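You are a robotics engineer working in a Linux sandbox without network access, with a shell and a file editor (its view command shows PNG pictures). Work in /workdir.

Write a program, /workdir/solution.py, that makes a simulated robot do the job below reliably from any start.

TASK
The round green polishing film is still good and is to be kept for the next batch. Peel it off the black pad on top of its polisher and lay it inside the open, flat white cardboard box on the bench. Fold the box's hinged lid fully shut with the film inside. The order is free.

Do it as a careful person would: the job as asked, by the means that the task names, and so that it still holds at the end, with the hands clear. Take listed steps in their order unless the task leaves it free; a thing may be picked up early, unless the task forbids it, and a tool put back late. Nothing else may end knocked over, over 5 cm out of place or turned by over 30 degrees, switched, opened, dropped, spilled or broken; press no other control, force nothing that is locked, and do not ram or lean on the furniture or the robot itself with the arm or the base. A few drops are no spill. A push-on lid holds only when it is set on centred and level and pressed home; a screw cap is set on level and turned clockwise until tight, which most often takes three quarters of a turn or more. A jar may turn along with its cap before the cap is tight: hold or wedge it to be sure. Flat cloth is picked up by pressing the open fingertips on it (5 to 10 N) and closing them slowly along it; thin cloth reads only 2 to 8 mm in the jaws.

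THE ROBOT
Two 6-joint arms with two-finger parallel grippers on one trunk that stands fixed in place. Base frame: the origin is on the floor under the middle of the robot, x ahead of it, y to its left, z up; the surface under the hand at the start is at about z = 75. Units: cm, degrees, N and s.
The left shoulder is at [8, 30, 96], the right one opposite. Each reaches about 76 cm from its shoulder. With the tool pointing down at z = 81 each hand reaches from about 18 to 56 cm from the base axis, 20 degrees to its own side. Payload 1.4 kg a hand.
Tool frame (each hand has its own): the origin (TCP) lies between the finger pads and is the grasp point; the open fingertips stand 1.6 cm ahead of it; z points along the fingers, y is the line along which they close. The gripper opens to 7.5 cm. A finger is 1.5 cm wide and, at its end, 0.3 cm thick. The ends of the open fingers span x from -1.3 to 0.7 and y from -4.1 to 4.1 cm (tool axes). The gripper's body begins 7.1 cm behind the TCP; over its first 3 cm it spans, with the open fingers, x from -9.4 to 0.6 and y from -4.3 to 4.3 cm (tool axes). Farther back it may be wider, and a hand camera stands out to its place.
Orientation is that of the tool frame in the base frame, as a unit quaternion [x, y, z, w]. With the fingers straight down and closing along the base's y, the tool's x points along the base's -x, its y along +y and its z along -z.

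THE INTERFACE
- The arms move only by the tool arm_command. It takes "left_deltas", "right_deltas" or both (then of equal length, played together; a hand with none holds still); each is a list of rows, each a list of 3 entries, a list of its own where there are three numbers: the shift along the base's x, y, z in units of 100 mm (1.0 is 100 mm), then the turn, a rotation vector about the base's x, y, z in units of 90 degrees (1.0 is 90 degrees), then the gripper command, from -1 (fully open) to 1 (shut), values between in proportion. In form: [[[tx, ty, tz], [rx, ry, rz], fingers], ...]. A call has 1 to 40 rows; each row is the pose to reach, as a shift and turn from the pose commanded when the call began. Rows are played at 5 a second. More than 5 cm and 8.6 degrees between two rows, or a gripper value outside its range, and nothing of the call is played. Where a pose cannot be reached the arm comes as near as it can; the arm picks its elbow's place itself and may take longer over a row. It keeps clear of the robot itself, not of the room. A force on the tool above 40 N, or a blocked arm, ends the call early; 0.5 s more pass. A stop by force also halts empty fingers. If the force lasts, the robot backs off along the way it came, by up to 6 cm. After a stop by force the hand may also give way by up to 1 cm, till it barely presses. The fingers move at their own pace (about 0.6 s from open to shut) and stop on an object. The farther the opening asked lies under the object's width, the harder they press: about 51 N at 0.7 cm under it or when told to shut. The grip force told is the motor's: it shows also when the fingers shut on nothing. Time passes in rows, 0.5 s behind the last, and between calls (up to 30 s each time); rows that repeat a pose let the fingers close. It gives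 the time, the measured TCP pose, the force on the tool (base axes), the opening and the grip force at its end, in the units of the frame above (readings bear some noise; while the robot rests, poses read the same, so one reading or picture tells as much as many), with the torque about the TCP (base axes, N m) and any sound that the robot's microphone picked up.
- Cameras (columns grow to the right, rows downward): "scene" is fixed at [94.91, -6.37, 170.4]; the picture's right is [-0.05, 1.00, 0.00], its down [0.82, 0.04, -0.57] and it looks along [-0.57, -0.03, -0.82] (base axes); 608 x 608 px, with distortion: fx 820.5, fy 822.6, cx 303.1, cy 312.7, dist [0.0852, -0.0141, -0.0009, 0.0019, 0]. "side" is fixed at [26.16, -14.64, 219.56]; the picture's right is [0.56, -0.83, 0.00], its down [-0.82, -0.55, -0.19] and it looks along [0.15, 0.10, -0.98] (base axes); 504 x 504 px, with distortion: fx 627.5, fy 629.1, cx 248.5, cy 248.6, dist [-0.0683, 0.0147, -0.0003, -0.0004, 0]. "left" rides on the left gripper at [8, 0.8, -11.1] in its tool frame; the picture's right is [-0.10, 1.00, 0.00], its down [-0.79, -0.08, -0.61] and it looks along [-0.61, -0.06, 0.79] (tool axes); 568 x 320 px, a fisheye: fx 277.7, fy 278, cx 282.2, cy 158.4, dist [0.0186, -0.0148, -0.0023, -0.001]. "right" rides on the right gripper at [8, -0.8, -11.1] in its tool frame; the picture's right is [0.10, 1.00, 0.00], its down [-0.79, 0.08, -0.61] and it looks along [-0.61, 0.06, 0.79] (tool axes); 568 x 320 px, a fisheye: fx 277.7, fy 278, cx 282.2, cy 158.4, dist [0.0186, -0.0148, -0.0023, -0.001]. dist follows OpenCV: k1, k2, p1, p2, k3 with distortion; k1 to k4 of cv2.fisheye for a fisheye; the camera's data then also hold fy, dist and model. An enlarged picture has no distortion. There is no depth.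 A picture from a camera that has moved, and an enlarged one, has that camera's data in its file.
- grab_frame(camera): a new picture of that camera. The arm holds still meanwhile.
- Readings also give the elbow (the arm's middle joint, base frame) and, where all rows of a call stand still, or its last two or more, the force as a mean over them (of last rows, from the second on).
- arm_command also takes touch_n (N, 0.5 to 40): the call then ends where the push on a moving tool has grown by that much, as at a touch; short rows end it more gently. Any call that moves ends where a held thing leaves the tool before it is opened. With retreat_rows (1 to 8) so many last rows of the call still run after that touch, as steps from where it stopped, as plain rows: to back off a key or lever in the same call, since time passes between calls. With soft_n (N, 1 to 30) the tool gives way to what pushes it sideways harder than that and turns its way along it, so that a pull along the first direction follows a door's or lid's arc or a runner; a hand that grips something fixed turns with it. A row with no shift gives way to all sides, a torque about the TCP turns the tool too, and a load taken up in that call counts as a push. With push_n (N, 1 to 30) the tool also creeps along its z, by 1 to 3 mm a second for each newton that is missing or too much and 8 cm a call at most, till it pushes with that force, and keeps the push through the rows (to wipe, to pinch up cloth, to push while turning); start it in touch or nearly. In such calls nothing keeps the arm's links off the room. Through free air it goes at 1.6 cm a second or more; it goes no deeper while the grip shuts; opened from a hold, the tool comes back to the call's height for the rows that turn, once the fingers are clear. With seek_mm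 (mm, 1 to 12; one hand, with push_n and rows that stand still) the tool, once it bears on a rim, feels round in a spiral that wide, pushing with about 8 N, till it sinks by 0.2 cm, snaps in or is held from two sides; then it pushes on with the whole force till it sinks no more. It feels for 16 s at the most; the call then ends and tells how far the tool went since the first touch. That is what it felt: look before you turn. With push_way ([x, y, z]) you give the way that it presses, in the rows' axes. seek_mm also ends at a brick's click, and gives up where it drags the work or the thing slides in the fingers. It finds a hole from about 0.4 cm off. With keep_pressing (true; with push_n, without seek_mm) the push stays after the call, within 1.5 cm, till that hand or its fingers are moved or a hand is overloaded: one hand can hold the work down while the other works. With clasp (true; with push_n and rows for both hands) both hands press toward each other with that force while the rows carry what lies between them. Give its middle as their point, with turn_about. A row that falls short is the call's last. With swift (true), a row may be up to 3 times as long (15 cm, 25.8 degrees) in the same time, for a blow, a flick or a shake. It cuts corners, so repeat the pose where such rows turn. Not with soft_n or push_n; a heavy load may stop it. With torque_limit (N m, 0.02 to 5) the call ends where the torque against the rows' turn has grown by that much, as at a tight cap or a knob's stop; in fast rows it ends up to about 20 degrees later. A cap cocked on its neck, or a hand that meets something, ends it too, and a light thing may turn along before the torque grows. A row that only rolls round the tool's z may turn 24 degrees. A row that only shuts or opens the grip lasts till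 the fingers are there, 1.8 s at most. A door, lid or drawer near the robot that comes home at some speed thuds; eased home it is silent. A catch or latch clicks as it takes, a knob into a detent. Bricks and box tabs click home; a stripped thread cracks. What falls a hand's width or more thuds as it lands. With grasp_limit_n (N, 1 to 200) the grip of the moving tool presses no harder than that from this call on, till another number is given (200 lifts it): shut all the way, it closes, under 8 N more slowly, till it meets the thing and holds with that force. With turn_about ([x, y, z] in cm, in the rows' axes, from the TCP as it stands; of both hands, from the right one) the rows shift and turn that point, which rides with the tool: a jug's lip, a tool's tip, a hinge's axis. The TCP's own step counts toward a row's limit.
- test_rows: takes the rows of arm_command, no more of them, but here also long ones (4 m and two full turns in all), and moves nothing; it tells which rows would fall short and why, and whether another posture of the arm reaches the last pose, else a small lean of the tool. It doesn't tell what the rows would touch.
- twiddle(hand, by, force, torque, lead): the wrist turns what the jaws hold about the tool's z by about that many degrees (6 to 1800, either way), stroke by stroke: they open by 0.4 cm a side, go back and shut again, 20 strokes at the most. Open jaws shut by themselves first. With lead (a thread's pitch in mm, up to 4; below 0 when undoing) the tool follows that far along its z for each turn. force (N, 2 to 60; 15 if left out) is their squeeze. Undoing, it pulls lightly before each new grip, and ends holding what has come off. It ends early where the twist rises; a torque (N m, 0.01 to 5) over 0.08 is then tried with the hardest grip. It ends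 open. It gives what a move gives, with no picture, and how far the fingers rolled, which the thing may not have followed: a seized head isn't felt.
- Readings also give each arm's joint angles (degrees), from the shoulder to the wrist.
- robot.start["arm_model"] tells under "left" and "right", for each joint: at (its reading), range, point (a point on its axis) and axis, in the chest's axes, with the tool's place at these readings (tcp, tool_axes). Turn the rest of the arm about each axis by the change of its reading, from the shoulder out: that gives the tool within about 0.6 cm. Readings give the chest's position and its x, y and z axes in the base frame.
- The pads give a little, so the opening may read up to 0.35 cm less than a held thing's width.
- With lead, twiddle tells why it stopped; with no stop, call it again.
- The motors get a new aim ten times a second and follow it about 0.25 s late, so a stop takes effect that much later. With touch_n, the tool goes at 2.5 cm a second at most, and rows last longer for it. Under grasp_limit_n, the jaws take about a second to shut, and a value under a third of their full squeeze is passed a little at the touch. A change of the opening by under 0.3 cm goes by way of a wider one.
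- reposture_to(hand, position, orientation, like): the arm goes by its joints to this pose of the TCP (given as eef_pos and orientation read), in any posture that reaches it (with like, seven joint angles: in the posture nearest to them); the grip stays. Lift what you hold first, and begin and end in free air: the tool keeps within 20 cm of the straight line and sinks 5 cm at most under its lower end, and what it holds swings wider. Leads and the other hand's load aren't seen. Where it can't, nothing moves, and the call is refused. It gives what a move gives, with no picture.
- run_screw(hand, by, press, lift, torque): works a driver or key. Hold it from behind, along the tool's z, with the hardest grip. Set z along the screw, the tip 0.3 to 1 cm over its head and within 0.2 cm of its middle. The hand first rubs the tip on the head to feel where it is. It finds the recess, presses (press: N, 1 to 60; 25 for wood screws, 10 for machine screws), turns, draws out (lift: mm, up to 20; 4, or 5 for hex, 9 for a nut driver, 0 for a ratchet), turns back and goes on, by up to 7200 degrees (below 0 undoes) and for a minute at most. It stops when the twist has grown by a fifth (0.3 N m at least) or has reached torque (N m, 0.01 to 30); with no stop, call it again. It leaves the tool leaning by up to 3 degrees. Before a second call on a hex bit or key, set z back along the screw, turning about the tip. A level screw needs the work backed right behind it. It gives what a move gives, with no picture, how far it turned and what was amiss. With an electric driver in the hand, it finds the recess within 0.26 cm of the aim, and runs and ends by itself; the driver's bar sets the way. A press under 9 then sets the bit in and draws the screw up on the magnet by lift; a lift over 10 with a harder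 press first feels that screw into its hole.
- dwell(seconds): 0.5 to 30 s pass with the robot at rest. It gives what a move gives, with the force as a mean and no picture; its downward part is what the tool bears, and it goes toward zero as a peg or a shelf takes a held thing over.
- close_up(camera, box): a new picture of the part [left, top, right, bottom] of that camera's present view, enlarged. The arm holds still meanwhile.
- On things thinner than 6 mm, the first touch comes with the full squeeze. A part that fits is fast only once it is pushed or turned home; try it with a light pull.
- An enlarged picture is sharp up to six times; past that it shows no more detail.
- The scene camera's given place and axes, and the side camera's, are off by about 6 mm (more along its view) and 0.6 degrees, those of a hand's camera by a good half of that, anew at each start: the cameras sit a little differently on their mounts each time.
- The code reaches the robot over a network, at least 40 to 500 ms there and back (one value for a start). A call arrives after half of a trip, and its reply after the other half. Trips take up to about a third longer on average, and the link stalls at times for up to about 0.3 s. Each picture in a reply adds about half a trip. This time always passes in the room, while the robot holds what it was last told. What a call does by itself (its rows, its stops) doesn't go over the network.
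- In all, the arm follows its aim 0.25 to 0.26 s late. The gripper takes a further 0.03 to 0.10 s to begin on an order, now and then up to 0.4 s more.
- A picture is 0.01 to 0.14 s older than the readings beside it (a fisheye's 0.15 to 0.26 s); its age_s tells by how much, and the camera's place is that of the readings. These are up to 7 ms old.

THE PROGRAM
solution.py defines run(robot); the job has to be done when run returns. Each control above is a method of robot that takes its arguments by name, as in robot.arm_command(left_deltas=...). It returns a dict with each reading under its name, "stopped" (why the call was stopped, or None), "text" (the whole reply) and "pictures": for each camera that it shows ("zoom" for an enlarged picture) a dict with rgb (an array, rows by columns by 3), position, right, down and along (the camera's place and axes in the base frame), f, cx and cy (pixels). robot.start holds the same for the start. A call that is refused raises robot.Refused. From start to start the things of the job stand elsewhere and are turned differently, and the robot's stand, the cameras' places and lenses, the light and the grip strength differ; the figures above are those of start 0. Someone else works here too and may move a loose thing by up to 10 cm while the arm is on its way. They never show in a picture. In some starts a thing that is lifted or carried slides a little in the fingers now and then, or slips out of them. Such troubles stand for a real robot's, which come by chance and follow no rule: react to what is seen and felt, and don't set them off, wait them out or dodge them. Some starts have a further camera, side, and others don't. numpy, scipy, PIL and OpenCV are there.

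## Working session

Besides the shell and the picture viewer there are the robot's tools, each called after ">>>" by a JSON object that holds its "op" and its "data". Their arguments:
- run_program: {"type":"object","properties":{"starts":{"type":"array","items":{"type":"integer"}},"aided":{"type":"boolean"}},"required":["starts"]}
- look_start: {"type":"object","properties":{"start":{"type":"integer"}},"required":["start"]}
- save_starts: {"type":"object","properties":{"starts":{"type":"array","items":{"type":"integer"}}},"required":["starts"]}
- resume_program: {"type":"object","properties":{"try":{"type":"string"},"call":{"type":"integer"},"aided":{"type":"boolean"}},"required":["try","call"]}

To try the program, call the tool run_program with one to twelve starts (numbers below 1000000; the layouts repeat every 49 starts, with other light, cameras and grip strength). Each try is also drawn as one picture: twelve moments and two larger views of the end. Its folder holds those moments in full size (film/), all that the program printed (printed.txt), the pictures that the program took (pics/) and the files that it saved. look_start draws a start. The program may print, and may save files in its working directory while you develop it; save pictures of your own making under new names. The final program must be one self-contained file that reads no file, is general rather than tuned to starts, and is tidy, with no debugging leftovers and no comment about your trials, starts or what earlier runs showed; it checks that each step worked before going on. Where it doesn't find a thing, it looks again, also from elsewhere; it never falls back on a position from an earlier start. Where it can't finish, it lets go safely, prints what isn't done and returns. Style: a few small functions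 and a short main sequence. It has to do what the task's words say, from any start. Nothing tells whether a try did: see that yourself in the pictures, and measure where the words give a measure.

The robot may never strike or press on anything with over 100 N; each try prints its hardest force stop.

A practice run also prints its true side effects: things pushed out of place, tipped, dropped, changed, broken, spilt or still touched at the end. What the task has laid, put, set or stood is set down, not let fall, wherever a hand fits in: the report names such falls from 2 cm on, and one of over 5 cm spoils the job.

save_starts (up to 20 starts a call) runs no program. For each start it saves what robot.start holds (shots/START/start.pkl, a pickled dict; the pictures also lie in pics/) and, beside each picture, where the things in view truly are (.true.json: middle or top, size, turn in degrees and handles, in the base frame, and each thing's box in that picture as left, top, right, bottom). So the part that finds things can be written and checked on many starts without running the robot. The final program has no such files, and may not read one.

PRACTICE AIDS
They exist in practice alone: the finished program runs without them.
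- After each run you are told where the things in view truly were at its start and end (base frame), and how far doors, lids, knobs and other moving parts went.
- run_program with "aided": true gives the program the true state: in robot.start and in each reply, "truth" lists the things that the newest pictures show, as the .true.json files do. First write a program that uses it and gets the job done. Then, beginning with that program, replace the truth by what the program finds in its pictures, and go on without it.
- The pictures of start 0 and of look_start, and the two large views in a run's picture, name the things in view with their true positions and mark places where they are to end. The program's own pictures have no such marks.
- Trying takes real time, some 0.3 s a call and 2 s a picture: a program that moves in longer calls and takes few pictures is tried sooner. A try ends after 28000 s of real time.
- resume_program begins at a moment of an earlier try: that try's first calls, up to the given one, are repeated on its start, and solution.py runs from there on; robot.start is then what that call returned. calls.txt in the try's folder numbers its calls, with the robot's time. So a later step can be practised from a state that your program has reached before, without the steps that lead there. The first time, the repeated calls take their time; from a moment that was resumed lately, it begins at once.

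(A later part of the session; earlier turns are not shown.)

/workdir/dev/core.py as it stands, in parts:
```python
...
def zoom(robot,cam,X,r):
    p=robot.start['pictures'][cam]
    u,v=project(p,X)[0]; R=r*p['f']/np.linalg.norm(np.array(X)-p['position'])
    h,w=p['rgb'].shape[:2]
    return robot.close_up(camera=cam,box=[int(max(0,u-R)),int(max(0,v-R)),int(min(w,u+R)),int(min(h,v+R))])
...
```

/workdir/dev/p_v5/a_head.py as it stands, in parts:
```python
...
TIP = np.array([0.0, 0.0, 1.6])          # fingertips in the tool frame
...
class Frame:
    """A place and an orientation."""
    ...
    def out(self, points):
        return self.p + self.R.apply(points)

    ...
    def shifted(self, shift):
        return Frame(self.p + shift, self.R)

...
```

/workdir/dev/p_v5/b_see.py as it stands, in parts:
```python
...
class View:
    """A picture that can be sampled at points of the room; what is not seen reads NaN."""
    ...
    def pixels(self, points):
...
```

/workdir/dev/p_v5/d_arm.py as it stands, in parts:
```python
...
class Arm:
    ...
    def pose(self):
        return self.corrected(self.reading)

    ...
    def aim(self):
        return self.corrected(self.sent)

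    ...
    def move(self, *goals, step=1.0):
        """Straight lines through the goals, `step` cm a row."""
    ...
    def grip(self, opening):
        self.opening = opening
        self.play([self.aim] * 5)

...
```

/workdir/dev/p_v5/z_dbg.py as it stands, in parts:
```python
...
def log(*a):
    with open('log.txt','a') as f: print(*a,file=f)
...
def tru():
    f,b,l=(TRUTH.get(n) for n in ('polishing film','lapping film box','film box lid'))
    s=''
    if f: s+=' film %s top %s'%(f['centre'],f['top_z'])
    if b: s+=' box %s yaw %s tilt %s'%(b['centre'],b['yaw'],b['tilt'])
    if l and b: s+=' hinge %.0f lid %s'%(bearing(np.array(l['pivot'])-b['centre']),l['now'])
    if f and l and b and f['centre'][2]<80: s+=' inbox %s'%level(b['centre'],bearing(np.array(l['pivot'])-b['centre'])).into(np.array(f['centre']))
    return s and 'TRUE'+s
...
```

```bash
cd /workdir/runs/048_start2024; cat log.txt; ls pics film; cat calls.txt | tail -25
```

```text
#1 withdraw:517 l t 2.0 cmd [37.82 30.09 94.23] lag [ 0.1   0.02 -0.11] dR [-0.1  0.6 -0. ] w 7.51 F [7.8 1.5 0.7] cl 9.0 el 80
#2 withdraw:519 l t 4.7 cmd [ 24.  22. 102.] lag [-0.07  0.05 -0.28] dR [-0.1  0.4 -0.1] w 0.02 F [ 1.2  1.2 -2.9] cl 9.0 el 89
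#3 rest:512 l t 8.5 cmd [ 23.93  31.57 105.  ] lag [-0.08  0.03 -0.18] dR [0.1 0.4 0.2] w 0.02 F [ 0.6 -2.  -0.7] cl 9.0 el 97
#4 withdraw:517 r t 10.6 cmd [ 38.19 -30.02  93.43] lag [ 0.08 -0.04 -0.17] dR [0.1 0.4 0.1] w 7.51 F [ 5.1 -0.8  1.4] cl 9.0 el 81
#5 withdraw:519 r t 13.4 cmd [ 24. -22. 102.] lag [ 0.1  -0.01 -0.29] dR [0.2 0.7 0.4] w 0.03 F [ 2.5 -0.5 -0.3] cl 9.0 el 90
#6 rest:512 r t 17.2 cmd [ 23.93 -31.57 105.  ] lag [-0.    0.02 -0.1 ] dR [-0.   0.4 -0.2] w 0.03 F [0.2 1.3 0.3] cl 9.0 el 97
   #7 find_disc -> 55.10 [ 72.   -2.  101.9] 
   fit_film -> <[ 71.84  -1.8  102.26] yaw 0.1 tilt [-0.5 -0.3]> clear 0.72 [0.72 0.72 0.71 0.72]
   #7 find_film -> <[ 71.84  -1.8  102.26] yaw 0.1 tilt [-0.5 -0.3]> 
   #7 find_pad -> <[ 72.02  -1.78 101.9 ] yaw -1.4 tilt [0. 0.]> 
#9 look_out:525 r t 25.8 cmd [ 35.49  -9.35 113.  ] lag [-0.09 -0.08  0.01] dR [ 0.4  0.6 -0.1] w 0.03 F [-1.4 -2.4  0.6] cl 22.3 el 98
#11 look_out:525 r t 29.0 cmd [ 40.77 -20.68 113.  ] lag [-0.07  0.04 -0.04] dR [-0.1  0.3  0.1] w 0.03 F [-0.8 -0.3 -0.4] cl 20.3 el 105
   #12 fit_fingers -> <[ 0.14 -0.12  0.33] yaw 0.1 tilt [-0.4 -0.6]> clear 0.76 [0.79 0.77 0.73 0.75] 
#13 look_down:531 r t 34.2 cmd [ 46.25  -9.89 104.  ] lag [ 0.03 -0.28  0.16] dR [ 0.1 -0.4 -0.3] w 0.03 F [-5.8 -5.1 -3.7] cl 10.6 el 81
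   #16 fit_box -> <[ 43.6  -11.71  74.73] yaw 66.7 tilt [-0.2  4.7]> clear 0.73 [0.54 0.78 0.81 0.8 ] 
   #16 lid_vote -> 0.76 
   #16 lid_vote -> -0.97 
   #16 lid_vote -> -0.72 
   #16 lid_vote -> -0.83 
   offsets [-0.   0.2 -0.3 -0.9 -1.7  1.4]
   #16 on_bench -> <[43.59 -9.75 75.04] yaw 66.7 tilt [0. 0.]> 
   #16 find_box -> <[43.59 -9.75 75.04] yaw 66.7 tilt [0. 0.]> 
#17 look_out:525 r t 41.1 cmd [ 39.1  -15.85 113.  ] lag [ 0.07  0.05 -0.14] dR [ 0.   0.7 -0.2] w 0.03 F [2.4 0.7 2.1] cl 11.0 el 82
#18 look_at_pad:579 r t 47.2 cmd [ 56.39  -8.46 113.9 ] lag [-0.28  0.1   0.05] dR [-0.4  0.1  0.4] w 0.03 F [-7.4 -5.2 -5. ] cl 8.2 el 61
   #20 find_disc -> 58.58 [ 72.52  -0.78 101.9 ] 
   fit_film -> <[ 72.12  -1.   102.13] yaw 1.3 tilt [-0.4  2.6]> clear 0.70 [0.72 0.71 0.62 0.73]
   #20 find_film -> <[ 72.12  -1.   102.13] yaw 1.3 tilt [-0.4  2.6]> 
   #20 sight_film -> <[ 72.12  -1.   102.13] yaw 1.3 tilt [-0.4  2.6]> 
   #21 find_tray -> [71.81 -1.29 98.73] 
   offsets [-0.5  0.6  0.1 -0.9 -1.5  4.5]
   #21 calibrate -> <[ 72.24  -1.65 102.22] yaw -1.4 tilt [0. 0.]> 
#22 look_at_pad:579 r t 52.2 cmd [ 56.61  -8.34 114.22] lag [-0.12 -0.16  0.23] dR [ 0.5 -0.2 -0.3] w 0.03 F [-7.7 -5.5 -6.1] cl 8.0 el 58
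   #24 find_disc -> 60.74 [ 72.24  -1.65 102.22] 
   fit_film -> <[ 72.14  -1.38 102.24] yaw -0.5 tilt [ 0. -0.]> clear 0.73 [0.74 0.72 0.73 0.74]
   #24 find_film -> <[ 72.14  -1.38 102.24] yaw -0.5 tilt [ 0. -0.]> 
   #24 sight_film -> <[ 72.14  -1.38 102.24] yaw -0.5 tilt [ 0. -0.]> 
   choose pen 1.30 reach 3.2 clear 3.3 heading -1 tilt 77 q [ 37.  56.  48. 114.  37.  10.]
#25 slide_film:671 r t 58.2 cmd [ 60.45  -1.28 111.27] lag [-0.15 -0.25 -0.06] dR [-0.6  0.7  0.3] w 0.03 F [-3.7 -3.2 -0.8] cl 6.9 el 48
#26 slide_film:672 r t 61.2 cmd [ 67.44  -1.45 104.77] lag [-0.29  0.01  0.53] dR [ 0.5 -0.3 -0.1] w 0.03 F [-7.9 -4.4 -1.3] cl 3.3 el 35
#27 slide_film:673 r t 62.9 cmd [ 67.44  -1.45 103.57] lag [-0.17  0.09  1.  ] dR [ 0.7 -0.4 -0.1] w 0.03 F [-0.1  0.5  1.1] cl 3.3 el 36
#28 slide_film:674+ r t 64.2 cmd [ 67.44  -1.45 103.26] lag [-0.16  0.11  1.08] dR [ 0.8 -0.5  0. ] w 0.03 F [0.2 0.6 2.6] cl 3.3 el 39
#29 slide_film:674+ r t 65.2 cmd [ 67.44  -1.45 103.04] lag [-0.15  0.13  1.05] dR [ 0.7 -0.4 -0.1] w 0.03 F [1.  1.2 2.1] cl 3.2 el 40
#30 slide_film:674+ r t 66.2 cmd [ 67.44  -1.45 102.79] lag [-0.17  0.1   0.9 ] dR [ 0.6 -0.4  0. ] w 0.03 F [5.  3.5 3. ] cl 3.2 el 40
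#31 slide_film:674+ r t 67.5 cmd [ 67.44  -1.45 102.39] lag [-0.14  0.13  1.12] dR [ 0.8 -0.6 -0.1] w 0.03 F [0.1 0.6 1.5] cl 3.2 el 41
#32 slide_film:674+ r t 68.5 cmd [ 67.44  -1.45 102.21] lag [-0.12  0.14  1.27] dR [ 0.8 -0.6 -0.1] w 0.03 F [0.  0.6 3.2] cl 3.2 el 42
#33 slide_film:675+ r t 71.5 cmd [ 64.75  -1.69 102.21] lag [0.71 0.07 1.32] dR [ 1.8 -2.5  0.1] w 0.03 F [6.4 3.4 1.7] cl 3.3 el 43
#34 slide_film:675+ r t 73.2 cmd [ 63.91  -1.61 102.21] lag [ 0.77 -0.03  1.33] dR [ 1.5 -2.3 -0.2] w 0.03 F [6.6 3.2 2.3] cl 3.3 el 55
#35 slide_film:676 r t 75.8 cmd [ 64.62  -1.55 106.27] lag [-0.04 -0.23  0.5 ] dR [ 0.4 -0.6 -0. ] w 0.03 F [-6.5 -3.9 -2. ] cl 3.7 el 46
#36 slide_film:677 r t 78.1 cmd [ 60.45  -1.28 111.27] lag [ 0.28  0.13 -0.53] dR [-0.1  0.3  0.5] w 0.03 F [1.6 0.4 0. ] cl 4.7 el 46
#37 look_at_pad:579 r t 82.7 cmd [ 56.61  -8.34 114.22] lag [ 0.32  0.3  -0.49] dR [ 0.4  0.3 -0.3] w 0.03 F [6.1 5.6 3.1] cl 6.9 el 48
   #39 find_disc -> 11.64 [ 78.24  -6.15 108.22] 
   fit_film -> <[ 78.25  -6.3  108.75] yaw 0.5 tilt [5.7 0.8]> clear 0.06 [0.   0.15 0.07 0.  ]
   #39 find_film -> None 
   #39 sight_film -> None 
#40 look_at_pad:579 r t 86.3 cmd [ 54.77  -9.12 120.22] lag [ 0.4   0.07 -0.79] dR [-0.1  0.7 -0.2] w 0.03 F [ 0.9  0.7 -1.4] cl 9.1 el 44
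   #42 find_disc -> 16.80 [ 69.24   4.35 106.22] 
   fit_film -> <[ 69.94   6.38 104.37] yaw 1.4 tilt [ 8.5 -4. ]> clear 0.12 [0.26 0.05 0.14 0.02]
   #42 find_film -> None 
   #42 sight_film -> None 
#43 look_at_pad:579 r t 91.2 cmd [ 51.09 -10.7  114.22] lag [ 0.24  0.09 -0.43] dR [-0.4  0.8  0.3] w 0.03 F [6.9 4.3 4.8] cl 11.4 el 46
   #45 find_disc -> 7.02 [ 66.24   4.35 104.22] 
   fit_film -> <[ 63.93   5.55 102.98] yaw -0.1 tilt [ 3.8 -4.4]> clear 0.07 [0.24 0.   0.02 0.02]
   #45 find_film -> None 
   #45 sight_film -> None 
#46 run:904 l t 94.3 cmd [ 23.85  31.6  109.82] lag [ 0.02  0.01 -0.22] dR [ 0.3  0.  -0.2] w 0.02 F [-0.5  1.1 -3.8] cl 23.2 el 83
#47 run:904 r t 96.2 cmd [ 51.33 -10.61 118.8 ] lag [-0.06 -0.21  0.17] dR [ 0.3 -0.4 -0.1] w 0.03 F [ 0.1 -0.7 -0.2] cl 12.0 el 60
END 
film:
00_0s.png
01_9s.png
02_26s.png
03_34s.png
04_41s.png
05_47s.png
06_58s.png
07_64s.png
08_72s.png
09_78s.png
10_91s.png
11_96s.png

pics:
000_left.json
000_left.png
000_right.json
000_right.png
000_scene.json
000_scene.png
000_side.json
000_side.png
009_side.json
009_side.png
010_right.json
010_right.png
013_right.json
013_right.png
015_right.json
015_right.png
018_right.json
018_right.png
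019_right.json
019_right.png
020_zoom.json
020_zoom.png
025_right.json
025_right.png
026_zoom.json
026_zoom.png
027_right.json
027_right.png
029_right.json
029_right.png
031_zoom.json
031_zoom.png
049_right.json
049_right.png
050_zoom.json
050_zoom.png
053_right.json
053_right.png
054_zoom.json
054_zoom.png
057_right.json
057_right.png
058_zoom.json
058_zoom.png
23 52.5 s grab_frame
24 53.0 s close_up
25 58.2 s arm_command
26 61.2 s arm_command
27 62.9 s arm_command
28 64.2 s arm_command
29 65.2 s arm_command
30 66.2 s arm_command
31 67.5 s arm_command
32 68.5 s arm_command
33 71.5 s arm_command
34 73.2 s arm_command
35 75.8 s arm_command
36 78.1 s arm_command
37 82.7 s arm_command
38 83.1 s grab_frame
39 83.6 s close_up
40 86.3 s arm_command
41 86.7 s grab_frame
42 87.2 s close_up
43 91.2 s arm_command
44 91.6 s grab_frame
45 92.0 s close_up
46 94.3 s arm_command
47 96.2 s arm_command
```

View /workdir/runs/048_start2024/film.png

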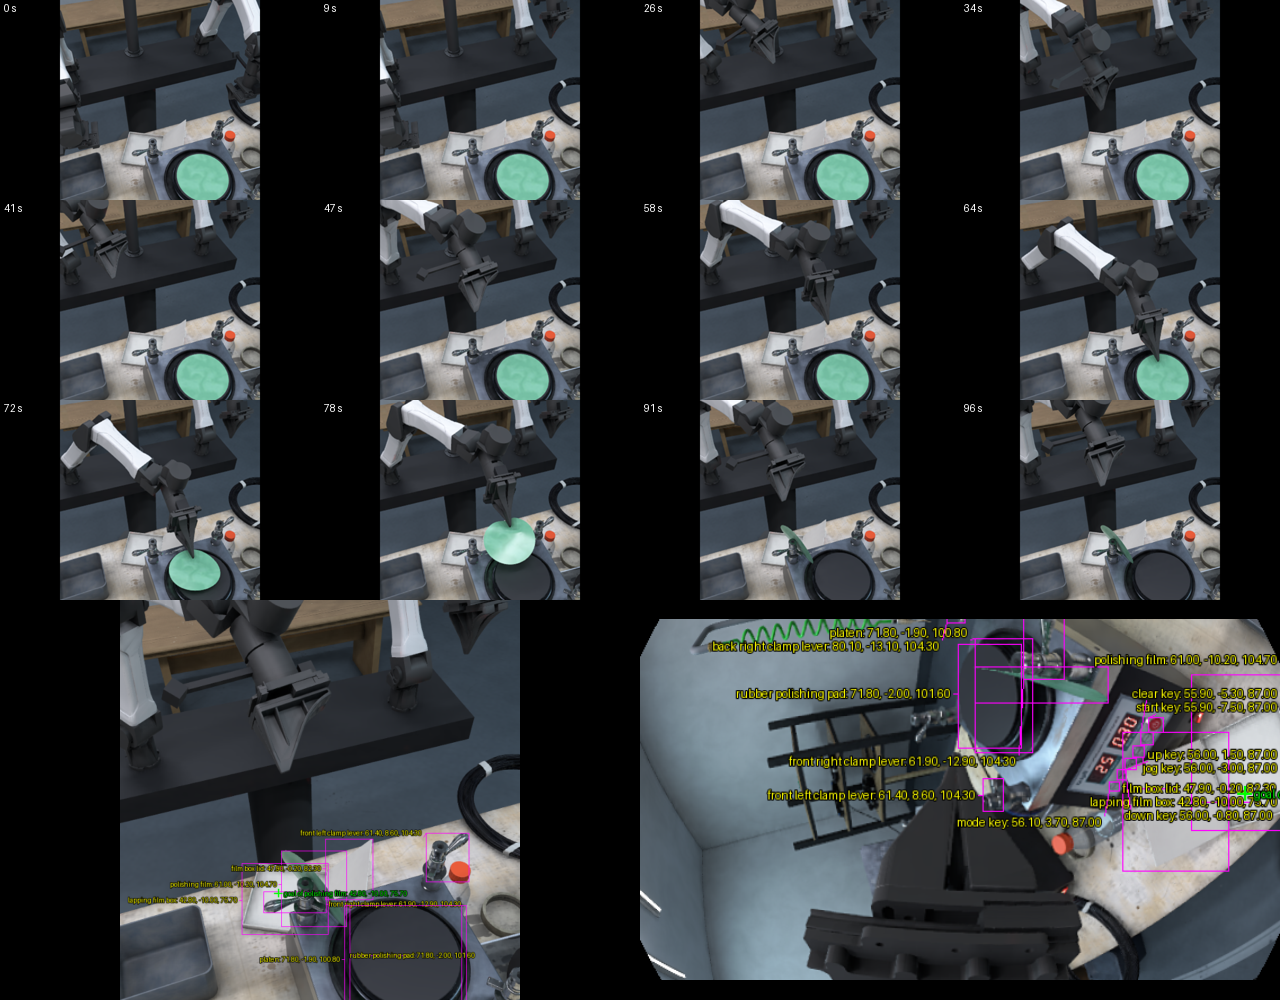

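```bash
cd /workdir/runs/048_start2024/film; python3 -c "
from PIL import Image
ims=[Image.open(f) for f in ['07_64s.png','08_72s.png','09_78s.png','10_91s.png']]
print([i.size for i in ims])
W=Image.new('RGB',(1400,1400))
for k,i in enumerate(ims):
    s=i.size[0]/608
    c=i.crop((int(240*s),int(300*s),int(548*s),int(608*s))).resize((700,700),Image.LANCZOS)
    W.paste(c,(700*(k%2),700*(k//2)))
W.save('/workdir/dev/v2024.png')
"
```

```text
[(640, 400), (640, 400), (640, 400), (640, 400)]
```

View /workdir/dev/v2024.png

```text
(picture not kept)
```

```bash
cd /workdir/runs/048_start2024/film; python3 -c "
from PIL import Image
ims=[Image.open(f) for f in ['07_64s.png','08_72s.png','09_78s.png','10_91s.png']]
W=Image.new('RGB',(1200,1200))
for k,i in enumerate(ims):
    c=i.crop((290,200,490,400)).resize((600,600),Image.LANCZOS)
    W.paste(c,(600*(k%2),600*(k//2)))
W.save('/workdir/dev/v2024.png')
"; cd /workdir/runs; for d in 038_* 040_* 045_* 046_* 047_* 048_*; do echo "$d $(grep -A14 'choose pen' $d/log.txt | grep -m3 -E 'choose pen' | head -1 | cut -c1-70)"; done
```

```text
038_start104    choose pen 0.20 reach 3.5 clear 2.9 heading -1 tilt 72 q [ 30.  59.
038_start113    choose pen 1.13 reach 3.6 clear 3.3 heading -0 tilt 77 q [ 36.  58.
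038_start114    choose pen 1.38 reach 3.2 clear 2.3 heading -32 tilt 77 q [ 12.  50
038_start130    choose pen 0.20 reach 5.1 clear 2.9 heading -0 tilt 72 q [-22.  65.
038_start131    choose pen 0.20 reach 3.1 clear 2.9 heading -1 tilt 72 q [ 30.  58.
038_start134    choose pen 0.63 reach 2.9 clear 3.4 heading -0 tilt 72 q [-34.  57.
038_start136    choose pen 0.20 reach 3.9 clear 2.9 heading -1 tilt 72 q [ 31.  60.
038_start137    choose pen 0.20 reach 2.9 clear 2.9 heading -1 tilt 72 q [ 30.  58.
038_start140    choose pen 0.20 reach 3.1 clear 2.9 heading -1 tilt 72 q [ 30.  59.
038_start141    choose pen 1.03 reach 3.8 clear 3.4 heading -0 tilt 72 q [-34.  60.
038_start143    choose pen 0.40 reach 6.6 clear 3.4 heading -0 tilt 66 q [-41.  71.
038_start146    choose pen 0.40 reach 7.6 clear 3.4 heading -1 tilt 66 q [ 36.  76.
040_start108    choose pen 0.40 reach 4.5 clear 3.4 heading 44 tilt 66 q [-21.  64.
040_start111    choose pen 1.03 reach 3.5 clear 3.4 heading -1 tilt 72 q [-35.  59.
040_start114    choose pen 1.38 reach 3.2 clear 2.3 heading -32 tilt 77 q [ 12.  50
040_start115    choose pen 0.40 reach 4.6 clear 3.4 heading -1 tilt 66 q [ 32.  64.
040_start117    choose pen 1.63 reach 3.4 clear 3.0 heading 44 tilt 82 q [-19.  49.
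040_start120    choose pen 0.40 reach 8.9 clear 3.4 heading -45 tilt 66 q [ -3.  82
040_start121    choose pen 0.40 reach 4.0 clear 3.4 heading -0 tilt 66 q [-36.  61.
040_start122    choose pen 1.28 reach 3.1 clear 2.6 heading -30 tilt 72 q [  5.  54
040_start142    choose pen 0.40 reach 3.8 clear 3.4 heading -1 tilt 66 q [ 18.  64.
040_start144    choose pen 1.88 reach 3.4 clear 2.2 heading -30 tilt 82 q [ 20.  48
040_start145    choose pen 0.40 reach 6.6 clear 3.4 heading -2 tilt 66 q [-39.  71.
040_start163    choose pen 1.38 reach 3.6 clear 2.3 heading -30 tilt 77 q [ 12.  52
045_start164    choose pen 1.40 reach 2.5 clear 1.0 heading -16 tilt 66 q [ 36.  56
045_start166    choose pen 1.20 reach 2.7 clear 1.3 heading 29 tilt 77 q [-14.  55.
045_start169    choose pen 1.40 reach 8.0 clear 0.5 heading -45 tilt 66 q [ -2.  82
045_start171    choose pen 1.70 reach 0.5 clear 0.4 heading -46 tilt 77 q [  7.  45
045_start172 
045_start175    choose pen 1.20 reach 0.3 clear 0.9 heading -15 tilt 72 q [-29.  63
046_start171    choose pen 2.37 reach 2.3 clear 0.5 heading -30 tilt 82 q [  0.  51
046_start175    choose pen 1.66 reach 3.7 clear 2.4 heading 0 tilt 77 q [-35.  57. 
046_start177    choose pen 1.19 reach 3.7 clear 3.4 heading -0 tilt 72 q [ 36.  59.
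046_start193    choose pen 2.03 reach 3.0 clear 2.2 heading -32 tilt 82 q [ 20.  47
047_start171    choose pen 1.45 reach 2.7 clear 1.4 heading -31 tilt 72 q [  1.  53
047_start181    choose pen 0.71 reach 4.9 clear 2.8 heading 0 tilt 72 q [ 31.  63. 
047_start212    choose pen 2.36 reach 3.1 clear 3.2 heading -45 tilt 82 q [ 17.  48
048_start2010    choose pen 0.56 reach 5.8 clear 3.3 heading -1 tilt 66 q [-30.  68.
048_start2013    choose pen 0.78 reach 3.9 clear 3.4 heading -1 tilt 72 q [ 30.  60.
048_start2017    choose pen 0.78 reach 3.2 clear 3.4 heading -2 tilt 72 q [ 32.  59.
048_start2021    choose pen 0.36 reach 3.2 clear 2.9 heading -0 tilt 72 q [ 30.  58.
048_start2024    choose pen 1.30 reach 3.2 clear 3.3 heading -1 tilt 77 q [ 37.  56.
048_start2025    choose pen 1.53 reach 3.2 clear 2.3 heading -32 tilt 77 q [ 13.  50
048_start2028    choose pen 1.76 reach 3.4 clear 3.1 heading 44 tilt 82 q [-19.  49.
048_start2033    choose pen 1.44 reach 2.6 clear 2.6 heading -31 tilt 72 q [  4.  52
048_start2038    choose pen 0.36 reach 4.8 clear 2.9 heading -1 tilt 72 q [ 37.  62.
048_start2044    choose pen 0.56 reach 6.5 clear 3.4 heading -2 tilt 66 q [ 26.  71.
048_start2050    choose pen 0.78 reach 3.2 clear 3.4 heading -1 tilt 72 q [-34.  58.
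048_start2055    choose pen 2.40 reach 3.2 clear 2.5 heading -32 tilt 82 q [ 21.  47
```

View /workdir/dev/v2024.png

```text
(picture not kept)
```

```bash
cd /workdir/dev; diff p_v4/e_steps.py p/e_steps.py; diff p_v4/d_arm.py p/d_arm.py; ls /workdir/runs | grep '^017'
```

```text
114c114,120
<     return level(arm.learn(look_at_pad(arm, pad), pad.p, [0.9, 0.9, 0.9, 0.4]).p, pad.yaw)
---
>     seen = look_at_pad(arm, pad)
>     under = level(seen.p, pad.yaw).out(PLATE)
>     to_middle = find_tray(arm.view(), under) - under
>     doubts = [0.9, 0.9, 0.9, 0.4]
>     if np.linalg.norm(to_middle) > 1.5:        # the film has been moved on its pad
>         seen, doubts = seen.shifted(to_middle), [5, 5, 0.9, 0.6]
>     return level(arm.learn(seen, pad.p, doubts).p, pad.yaw)
123,134c129,151
< def plan_stroke(arm, pad):
<     """Poses of a fingertip that comes down on the film and draws it outward between two posts."""
<     options = []
<     for face, aslant, skew, tilt, start in product((-90, 0, 90), (-15, 0, 15), range(-30, 31, 15),
<                                                    (66, 72, 77, 82), (2, 3.3, 4.5)):
<         inward = way(pad.yaw + face + aslant)
<         R = tool(bearing(inward) + skew, tilt, 0)
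<         touch = tip_at(pad.p - start * inward - R.apply([0.7, 0, 0]), R)
<         options.append((abs(aslant) / 50 + abs(skew) / 60 + abs(tilt - 70) / 10 + (start - 2) / 3,
<                         [touch.shifted(8 * UP - 7 * inward), touch.shifted(3 * UP - 2 * inward),
<                          touch, touch.shifted((start - 7) * inward)]))
<     return choose(arm, options, obstacles(pad))
---
> def stroke_options(pad, film, goal):
>     """Ways for a fingertip to come down on the film and draw it toward a goal, staying on the pad."""
>     middle, inward, options = np.array([*film.p[:2], pad.p[2]]), way(bearing(pad.p - goal)), []
>     for skew, tilt, ahead in product(range(-30, 31, 15), (66, 72, 77, 82), (-2, 0, 1, 2, 3.3, 4.5, 5.5)):
>         track = np.linspace(middle, goal, 50) + ahead * way(bearing(goal - middle))
>         on_pad = np.linalg.norm(track - pad.p, axis=1) < PAD_R - 0.45
>         if on_pad[:15].all():
>             R = tool(bearing(inward) + skew, tilt, 0)
>             touch, end = (tip_at(spot - R.apply([0.7, 0, 0]), R) for spot in track[on_pad][[0, -1]])
>             penalty = abs(skew) / 60 + abs(tilt - 70) / 10 + abs(ahead - 1.5) / 8 + np.mean(~on_pad)
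>             options.append((penalty, [touch.shifted(8 * UP - 7 * inward),
>                                       touch.shifted(3 * UP - 2 * inward), touch, end]))
>     return options
> 
> 
> def choose_gap(arm, pad):
>     """A place for the film's middle at which its edge stands out between two of the posts."""
>     def cost(face, aslant):
>         goal = pad.out(OVERHANG * way(face + aslant))
>         return cheapest(arm, stroke_options(pad, pad, goal), obstacles(pad))[0] + abs(aslant) / 50
> 
>     face, aslant = min(product((90, 180, 270), (-15, 0, 15)), key=lambda gap: cost(*gap))
>     return pad.out(OVERHANG * way(face + aslant))
139,142c156,157
<     clear, near, touch, end = plan_stroke(arm, pad)
<     length = np.linalg.norm(end.p - touch.p)
<     outward, lead, slid = (end.p - touch.p) / length, 1.3, -np.inf
<     for _ in range(10):
---
>     goal, lead, left = choose_gap(arm, pad), 1.3, np.inf
>     for _ in range(12):
144,145c159,160
<         before, slid = slid, (film.p - pad.p) @ outward
<         if slid > 3.2:
---
>         before, left = left, np.linalg.norm((goal - film.p)[:2])
>         if left < 1.5:
147c162
<         if slid < before + 0.3:
---
>         if abs(left - before) < 0.3:
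149c164
<         stroke = min(length, 5.3 - slid) * outward
---
>         clear, near, touch, end = choose(arm, stroke_options(pad, film, goal), obstacles(pad))
154,155c169,170
<         arm.move(arm.aim.shifted(stroke), step=0.3)
<         arm.move(touch.shifted(stroke - 0.8 * outward + 3 * UP), step=0.5)
---
>         arm.drag(end.p)
>         arm.move(end.shifted(3 * UP), step=0.5)
174c189
<     for _ in range(3):
---
>     for droop in (0, 0.4, 0.8, 0):
179c194
<         shift = (sight_film(arm, level(film.p), 2) or film).p - film.p
---
>         shift = (sight_film(arm, level(film.p), 2) or film).p - film.p - droop * UP
268,270c283
<     goal = arm.pose.p + shift
<     for _ in range(3):
<         arm.move(arm.aim.shifted((goal - arm.pose.p) * [1, 1, 0]), step=0.2)
---
>     arm.drag(arm.pose.p + shift)
86a87,94
>     def drag(self, goal):
>         """Draw a pressed fingertip along, leading the aim on until the hand is over the goal."""
>         for _ in range(3):
>             miss = (goal - self.pose.p) * [1, 1, 0]
>             if np.linalg.norm(miss) < 0.15:
>                 return
>             self.move(self.aim.shifted(miss), step=0.25)
> 
017_start0
```

```bash
cd /workdir/dev/p; cat res.sh z_res.py; cat x_stroke.py; cut -c1-200 /workdir/runs/048_start2024/states.txt
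```

```text
#!/bin/bash
# res.sh RUN NAME experiment.py [index] : builds a solution that resumes at that step
cd /workdir/dev/p; python3 - "$@" <<'P'
import sys,json
S=[json.loads(l) for l in open('/workdir/runs/%s/states.txt'%sys.argv[1])]
d=[s for s in S if s['name']==sys.argv[2]][int(sys.argv[4]) if len(sys.argv)>4 else 0]
pad=[s for s in S if s['name']=='slide_film'][0]['args'][0]
open('z_res.py','w').write('STATE=%r\nPAD=%r\n'%(d,pad)+open(sys.argv[3]).read()+'\ndef _run(robot):\n    arm,args=undump(robot,STATE); NCALL[0]=STATE["call"]; experiment(arm,unfl(PAD),*args)\n')
print('resume at call',d['call'])
P
./build.sh z_dbg.py z_opt.py z_res.py
STATE={'call': 68, 'name': 'lay_film', 'side': 1, 'opening': 0, 'offsets': [-0.005180904405598051, -0.007776894383403442, -0.006608786064469393, 0.01883970798702202, 0.0017632414870165265, 0.03513985984106481], 'mount': [[0.35896647550855076, -0.13792588208279694, -0.05342357686640954], [-0.0001034381392822914, 0.00285467426823513, 0.003368480060630147, 0.999990246691164]], 'sent': [[60.85521833761843, 34.81973330981813, 113.25267873013605], [-0.41706416394027634, 0.7239721218837842, -0.4807859967910797, 0.2660200653738307]], 'sightings': [[[-0.4449664840334463, 1.4523176155010475, 1.423118321879857, 2.507738091490546, -0.07901907667737174, 1.4702945932728921], [[-10.349256360084105, -9.924046658402915, 28.498021198776794], [-0.154238070244102, 0.9359290727861769, 0.31109127533085934, 0.058903368443597795]], [0.0, 0.0, 75.0], [1000000000.0, 1000000000.0, 0.5316982805467229, 3.166274289207026]], [[-0.25704227105623595, 1.27333458395184, 1.0977139952719144, 2.2524191317955915, -0.3330162805678156, 1.383510600919995], [[-2.791287718550679, -2.7263487444612764, 20.373000079312963], [-0.5707112512864703, -0.6418991904366314, -0.39453053211525646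, 0.32649618098942773]], [76.83793504090528, 24.626681280099035, 101.9], [0.9, 0.9, 0.9, 0.4]]], 'args': [[[76.63347121070109, 24.663682208844115, 101.93353953489667], [0.0, 0.0, 0.3686984380884597, 0.9295490636599718]], [0.027699692976147793, -1.9919722731062193, 5.965273854169646]]}
PAD=[[76.63347121070109, 24.663682208844115, 101.93353953489667], [0.0, 0.0, 0.3686984380884597, 0.9295490636599718]]
SHOTS=[]
_pl=plan_lay
def plan_lay(*a): return _pl(*a)[:-1]
def experiment(arm,pad,_,held):
    PADS.append(pad); box=lay_film(arm,pad,held); sight_filled_box(arm,box,3); arm.move(arm.aim.shifted(6*UP)); look_down(arm,box.p); sight_filled_box(arm,box,1)

def _run(robot):
    arm,args=undump(robot,STATE); NCALL[0]=STATE["call"]; experiment(arm,unfl(PAD),*args)
SHOTS=[]
def experiment(arm,pad,_):
    outward=-way(pad.yaw); film=look_at_pad(arm,pad)
    for tilt,lead,step in ((72,1.1,.3),(72,1.4,.3),(72,1.8,.3),(66,1.4,.3),(78,1.4,.3),(72,1.4,.12),(72,1.4,.7),(72,2.3,.3)):
        R=tool(pad.yaw,tilt,0); back=(film.p-pad.p)@outward>1.5
        for sign in ([-1] if back else [])+[1]:
            touch=Frame(pad.p+(2.5 if sign>0 else 5.5)*outward-R.apply(TIP+[.7,0,0]),R); stroke=sign*outward*4
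            arm.swing(touch.shifted(9*UP+6*outward)); arm.move(touch.shifted(4*UP+2*outward),touch.shifted(1.5*UP))
            arm.move(touch,step=.3); arm.press(lead if sign>0 else 1.3); a=arm.pose.out(TIP+[.7,0,0]); l0=arm.pose.p[2]-arm.aim.p[2]
            arm.move(arm.aim.shifted(stroke),step=step if sign>0 else .3); b=arm.pose.out(TIP+[.7,0,0]); l1=arm.pose.p[2]-arm.aim.p[2]; F=arm.o[arm.name+'_wrist_force']
            arm.move(touch.shifted(stroke-sign*.8*outward+4*UP),step=.5); arm.move(touch.shifted(9*UP+6*outward))
            new=look_at_pad(arm,pad); log('EXP',tilt,lead,step,sign,'lags %.1f %.1f'%(l0,l1),'tip',(a-pad.p)[::2],(b-pad.p)[::2],'film moved',(new.p-film.p)[:2],'at',(new.p-pad.p)[:2]); film=new
{"call": 12, "name": "find_box", "side": -1, "opening": 0, "offsets": [0.0, 0.0, 0.0, 0.0, 0.0, 0.0], "mount": [[-0.14123152847715528, 0.11579484030893683, -0.3313584760229241], [-0.005012309606358511
{"call": 21, "name": "peel_film", "side": -1, "opening": 0, "offsets": [-0.008267703384733361, 0.010259008345699178, 0.002435478004146872, -0.015794805696810132, -0.026023018168408782, 0.0778180487741
{"call": 21, "name": "slide_film", "side": -1, "opening": 0, "offsets": [-0.008267703384733361, 0.010259008345699178, 0.002435478004146872, -0.015794805696810132, -0.026023018168408782, 0.077818048774
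```

```bash
cd /workdir/dev/p; cat > x_cling.py <<'E'
SHOTS=[]
def shots(arm,tag):
    log('SHOT',tag,tru())
    arm.robot.close_up(camera=arm.name,box=[184,40,384,240])
    for cam,v in CAMS.items():
        X=arm.pose.out(TIP); u,w=v.pixels(X); Q=8*v.focal[0]/np.linalg.norm(X-v.eye); n=v.grey.shape[0]
        arm.robot.close_up(camera=cam,box=[int(max(0,u-Q)),int(max(0,w-Q)),int(min(n,u+Q)),int(min(n,w+Q))])
    log('SHOT',tag,tru())
CAMS={}
def experiment(arm,pad,_):
    PADS.append(pad)
    arm.sent=Frame(arm.reading.p-[0.77,-0.03,1.33],Rot.from_rotvec([1.5,-2.3,-0.2],degrees=True).inv()*arm.reading.R)
    for cam in ('scene','side'): CAMS[cam]=View(arm.robot.grab_frame(camera=cam)['pictures'][cam])
    shots(arm,'pressed')
    arm.move(arm.aim.shifted([0.7,0,4]),step=.5); shots(arm,'lifted')
    arm.grip(1.0); shots(arm,'opened')
    arm.grip(3.0); shots(arm,'wide')
E
./res.sh 048_start2024 slide_film x_cling.py
```

```text
resume at call 21
1026 /workdir/solution.py
```

>>> {"op": "resume_program", "data": {"try": "048_start2024", "call": 34, "aided": true}}

```text
start 2024: the program ran to its end; ended at 85 s after 17 calls; force stops 0; side effects: none; picture: runs/049_start2024/film.png
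truly, at the start (base frame, cm): polishing film middle [71.8, -1.9, 101.9]; lapping film box middle [42.8, -10.0, 75.7], turned -27.0 degrees; film box lid middle [47.9, -0.2, 82.3], turned to 124.8 degrees (shut 0.0, open 125.0); waste water tub middle [51.0, -33.5, 80.0], turned -90.0 degrees; mains switch middle [53.4, 38.4, 78.5], turned to 12.0 degrees (shut -12.0, open 12.0); short-tailed cable coil middle [37.4, 47.3, 76.1], turned -90.0 degrees; bottle cap middle [56.3, 16.7, 90.2], turned -70.0 degrees; jog key middle [55.4, 45.6, 87.0], slid to -0.0 (shut 0.0, open 0.1); water bottle middle [56.3, 16.7, 82.8], turned -70.0 degrees; down key middle [55.4, 47.9, 87.0], slid to -0.0 (shut 0.0, open 0.1); masking tape roll middle [59.4, 27.3, 76.0], turned -60.0 degrees; up key middle [55.4, 50.1, 87.0], slid to -0.0 (shut 0.0, open 0.1); mains switch middle [53.9, -10.2, 78.5], turned to 12.0 degrees (shut -12.0, open 12.0); front right clamp lever middle [59.7, 37.4, 104.3], turned to 112.0 degrees (shut 0.0, open 115.0); mode key middle [55.4, 52.4, 87.0], slid to -0.0 (shut 0.0, open 0.1); start key middle [55.9, -7.5, 87.0], slid to -0.0 (shut 0.0, open 0.1)
truly, at the end (base frame, cm): polishing film middle [69.7, -2.4, 101.9]; lapping film box middle [42.8, -10.0, 75.7], turned -27.0 degrees; film box lid middle [47.9, -0.2, 82.3], turned to 124.8 degrees (shut 0.0, open 125.0); rubber polishing pad middle [71.8, -1.9, 101.6], turned -90.0 degrees; platen crank middle [71.1, -2.2, 100.0], turned to 0.0 degrees (shut 0.0, open 360.0); platen middle [71.8, -1.9, 100.8], turned to -0.0 degrees (shut 0.0, open 360.0); front left clamp lever middle [61.4, 8.6, 104.3], turned to 0.0 degrees (shut 0.0, open 115.0); front right clamp lever middle [61.9,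 -12.9, 104.3], turned to 0.0 degrees (shut 0.0, open 115.0); back right clamp lever middle [80.1, -13.1, 104.3], turned to 0.0 degrees (shut 0.0, open 115.0); second fibre polisher middle [68.6, -2.2, 91.2], turned -91.0 degrees; back left clamp lever middle [80.8, 8.4, 104.3], turned to 0.0 degrees (shut 0.0, open 115.0); jog key middle [56.0, -3.0, 87.0], slid to -0.0 (shut 0.0, open 0.1); down key middle [56.0, -0.8, 87.0], slid to -0.0 (shut 0.0, open 0.1); clear key middle [55.9, -5.3, 87.0], slid to -0.0 (shut 0.0, open 0.1); up key middle [56.0, 1.5, 87.0], slid to -0.0 (shut 0.0, open 0.1); start key middle [55.9, -7.5, 87.0], slid to -0.0 (shut 0.0, open 0.1)
truly, parts that move: film box lid turns from 0 (shut) to 125 (open) degrees: 124.8 at the start, 124.8 to 124.8 on the way, 124.8 at the end; mains switch turns from -12 (shut) to 12 (open) degrees: 12 at the start, 12 to 12 on the way, 12 at the end; jog key slides from 0 (shut) to 1 (open) mm: -0 at the start, -0 to -0 on the way, -0 at the end; down key slides from 0 (shut) to 1 (open) mm: -0 at the start, -0 to -0 on the way, -0 at the end; up key slides from 0 (shut) to 1 (open) mm: -0 at the start, -0 to -0 on the way, -0 at the end; mains switch turns from -12 (shut) to 12 (open) degrees: 12 at the start, 12 to 12 on the way, 12 at the end; front right clamp lever turns from 0 (shut) to 115 (open) degrees: 112 at the start, 0 to 112 on the way, 0 at the end; mode key slides from 0 (shut) to 1 (open) mm: -0 at the start, -0 to -0 on the way, -0 at the end
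```

```bash
cd /workdir/runs/049_start2024; cut -c1-260 log.txt; ls pics | grep zoom.png; python3 -c "
from PIL import Image
import glob
fs=sorted(glob.glob('pics/*zoom.png'))[-12:]
W=Image.new('RGB',(1600,1200))
for k,f in enumerate(fs):
    W.paste(Image.open(f).resize((400,400),Image.LANCZOS),(400*(k//3),400*(k%3)))
W.save('/workdir/dev/v.png')
"
```

```text
TRUE film [69.9, -2.4, 101.9] top 101.9 box [42.8, -10.0, 75.7] yaw -27.0 tilt 0 hinge 63 lid 124.8
SHOT pressed TRUE film [69.9, -2.4, 101.9] top 101.9 box [42.8, -10.0, 75.7] yaw -27.0 tilt 0 hinge 63 lid 124.8
SHOT pressed TRUE film [69.9, -2.4, 101.9] top 101.9 box [42.8, -10.0, 75.7] yaw -27.0 tilt 0 hinge 63 lid 124.8
#27 experiment:1021 r t 76.6 cmd [ 64.6   -1.58 106.19] lag [ 0.   -0.17  0.47] dR [ 0.1 -0.3 -0.2] w 0.0 F [-5.8 -4.  -1.6] cl 3.7 el 46
SHOT lifted TRUE film [69.7, -2.4, 101.9] top 101.9 box [42.8, -10.0, 75.7] yaw -27.0 tilt 0 hinge 63 lid 124.8
SHOT lifted TRUE film [69.7, -2.4, 101.9] top 101.9 box [42.8, -10.0, 75.7] yaw -27.0 tilt 0 hinge 63 lid 124.8
#31 experiment:1022 r t 80.2 cmd [ 64.6   -1.58 106.19] lag [ 0.02 -0.16  0.48] dR [ 0.2 -0.4 -0. ] w 1.0 F [-2.9 -1.8 -0.8] cl 4.4 el 46
SHOT opened TRUE film [69.7, -2.4, 101.9] top 101.9 box [42.8, -10.0, 75.7] yaw -27.0 tilt 0 hinge 63 lid 124.8
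SHOT opened TRUE film [69.7, -2.4, 101.9] top 101.9 box [42.8, -10.0, 75.7] yaw -27.0 tilt 0 hinge 63 lid 124.8
#35 experiment:1023 r t 83.6 cmd [ 64.6   -1.58 106.19] lag [-0.02 -0.12  0.46] dR [ 0.2 -0.3 -0. ] w 3.0 F [-2.9 -2.6 -1.3] cl 4.0 el 46
SHOT wide TRUE film [69.7, -2.4, 101.9] top 101.9 box [42.8, -10.0, 75.7] yaw -27.0 tilt 0 hinge 63 lid 124.8
SHOT wide TRUE film [69.7, -2.4, 101.9] top 101.9 box [42.8, -10.0, 75.7] yaw -27.0 tilt 0 hinge 63 lid 124.8
END TRUE film [69.7, -2.4, 101.9] top 101.9 box [42.8, -10.0, 75.7] yaw -27.0 tilt 0 hinge 63 lid 124.8
048_zoom.png
049_zoom.png
050_zoom.png
052_zoom.png
054_zoom.png
055_zoom.png
057_zoom.png
058_zoom.png
059_zoom.png
062_zoom.png
063_zoom.png
064_zoom.png
```

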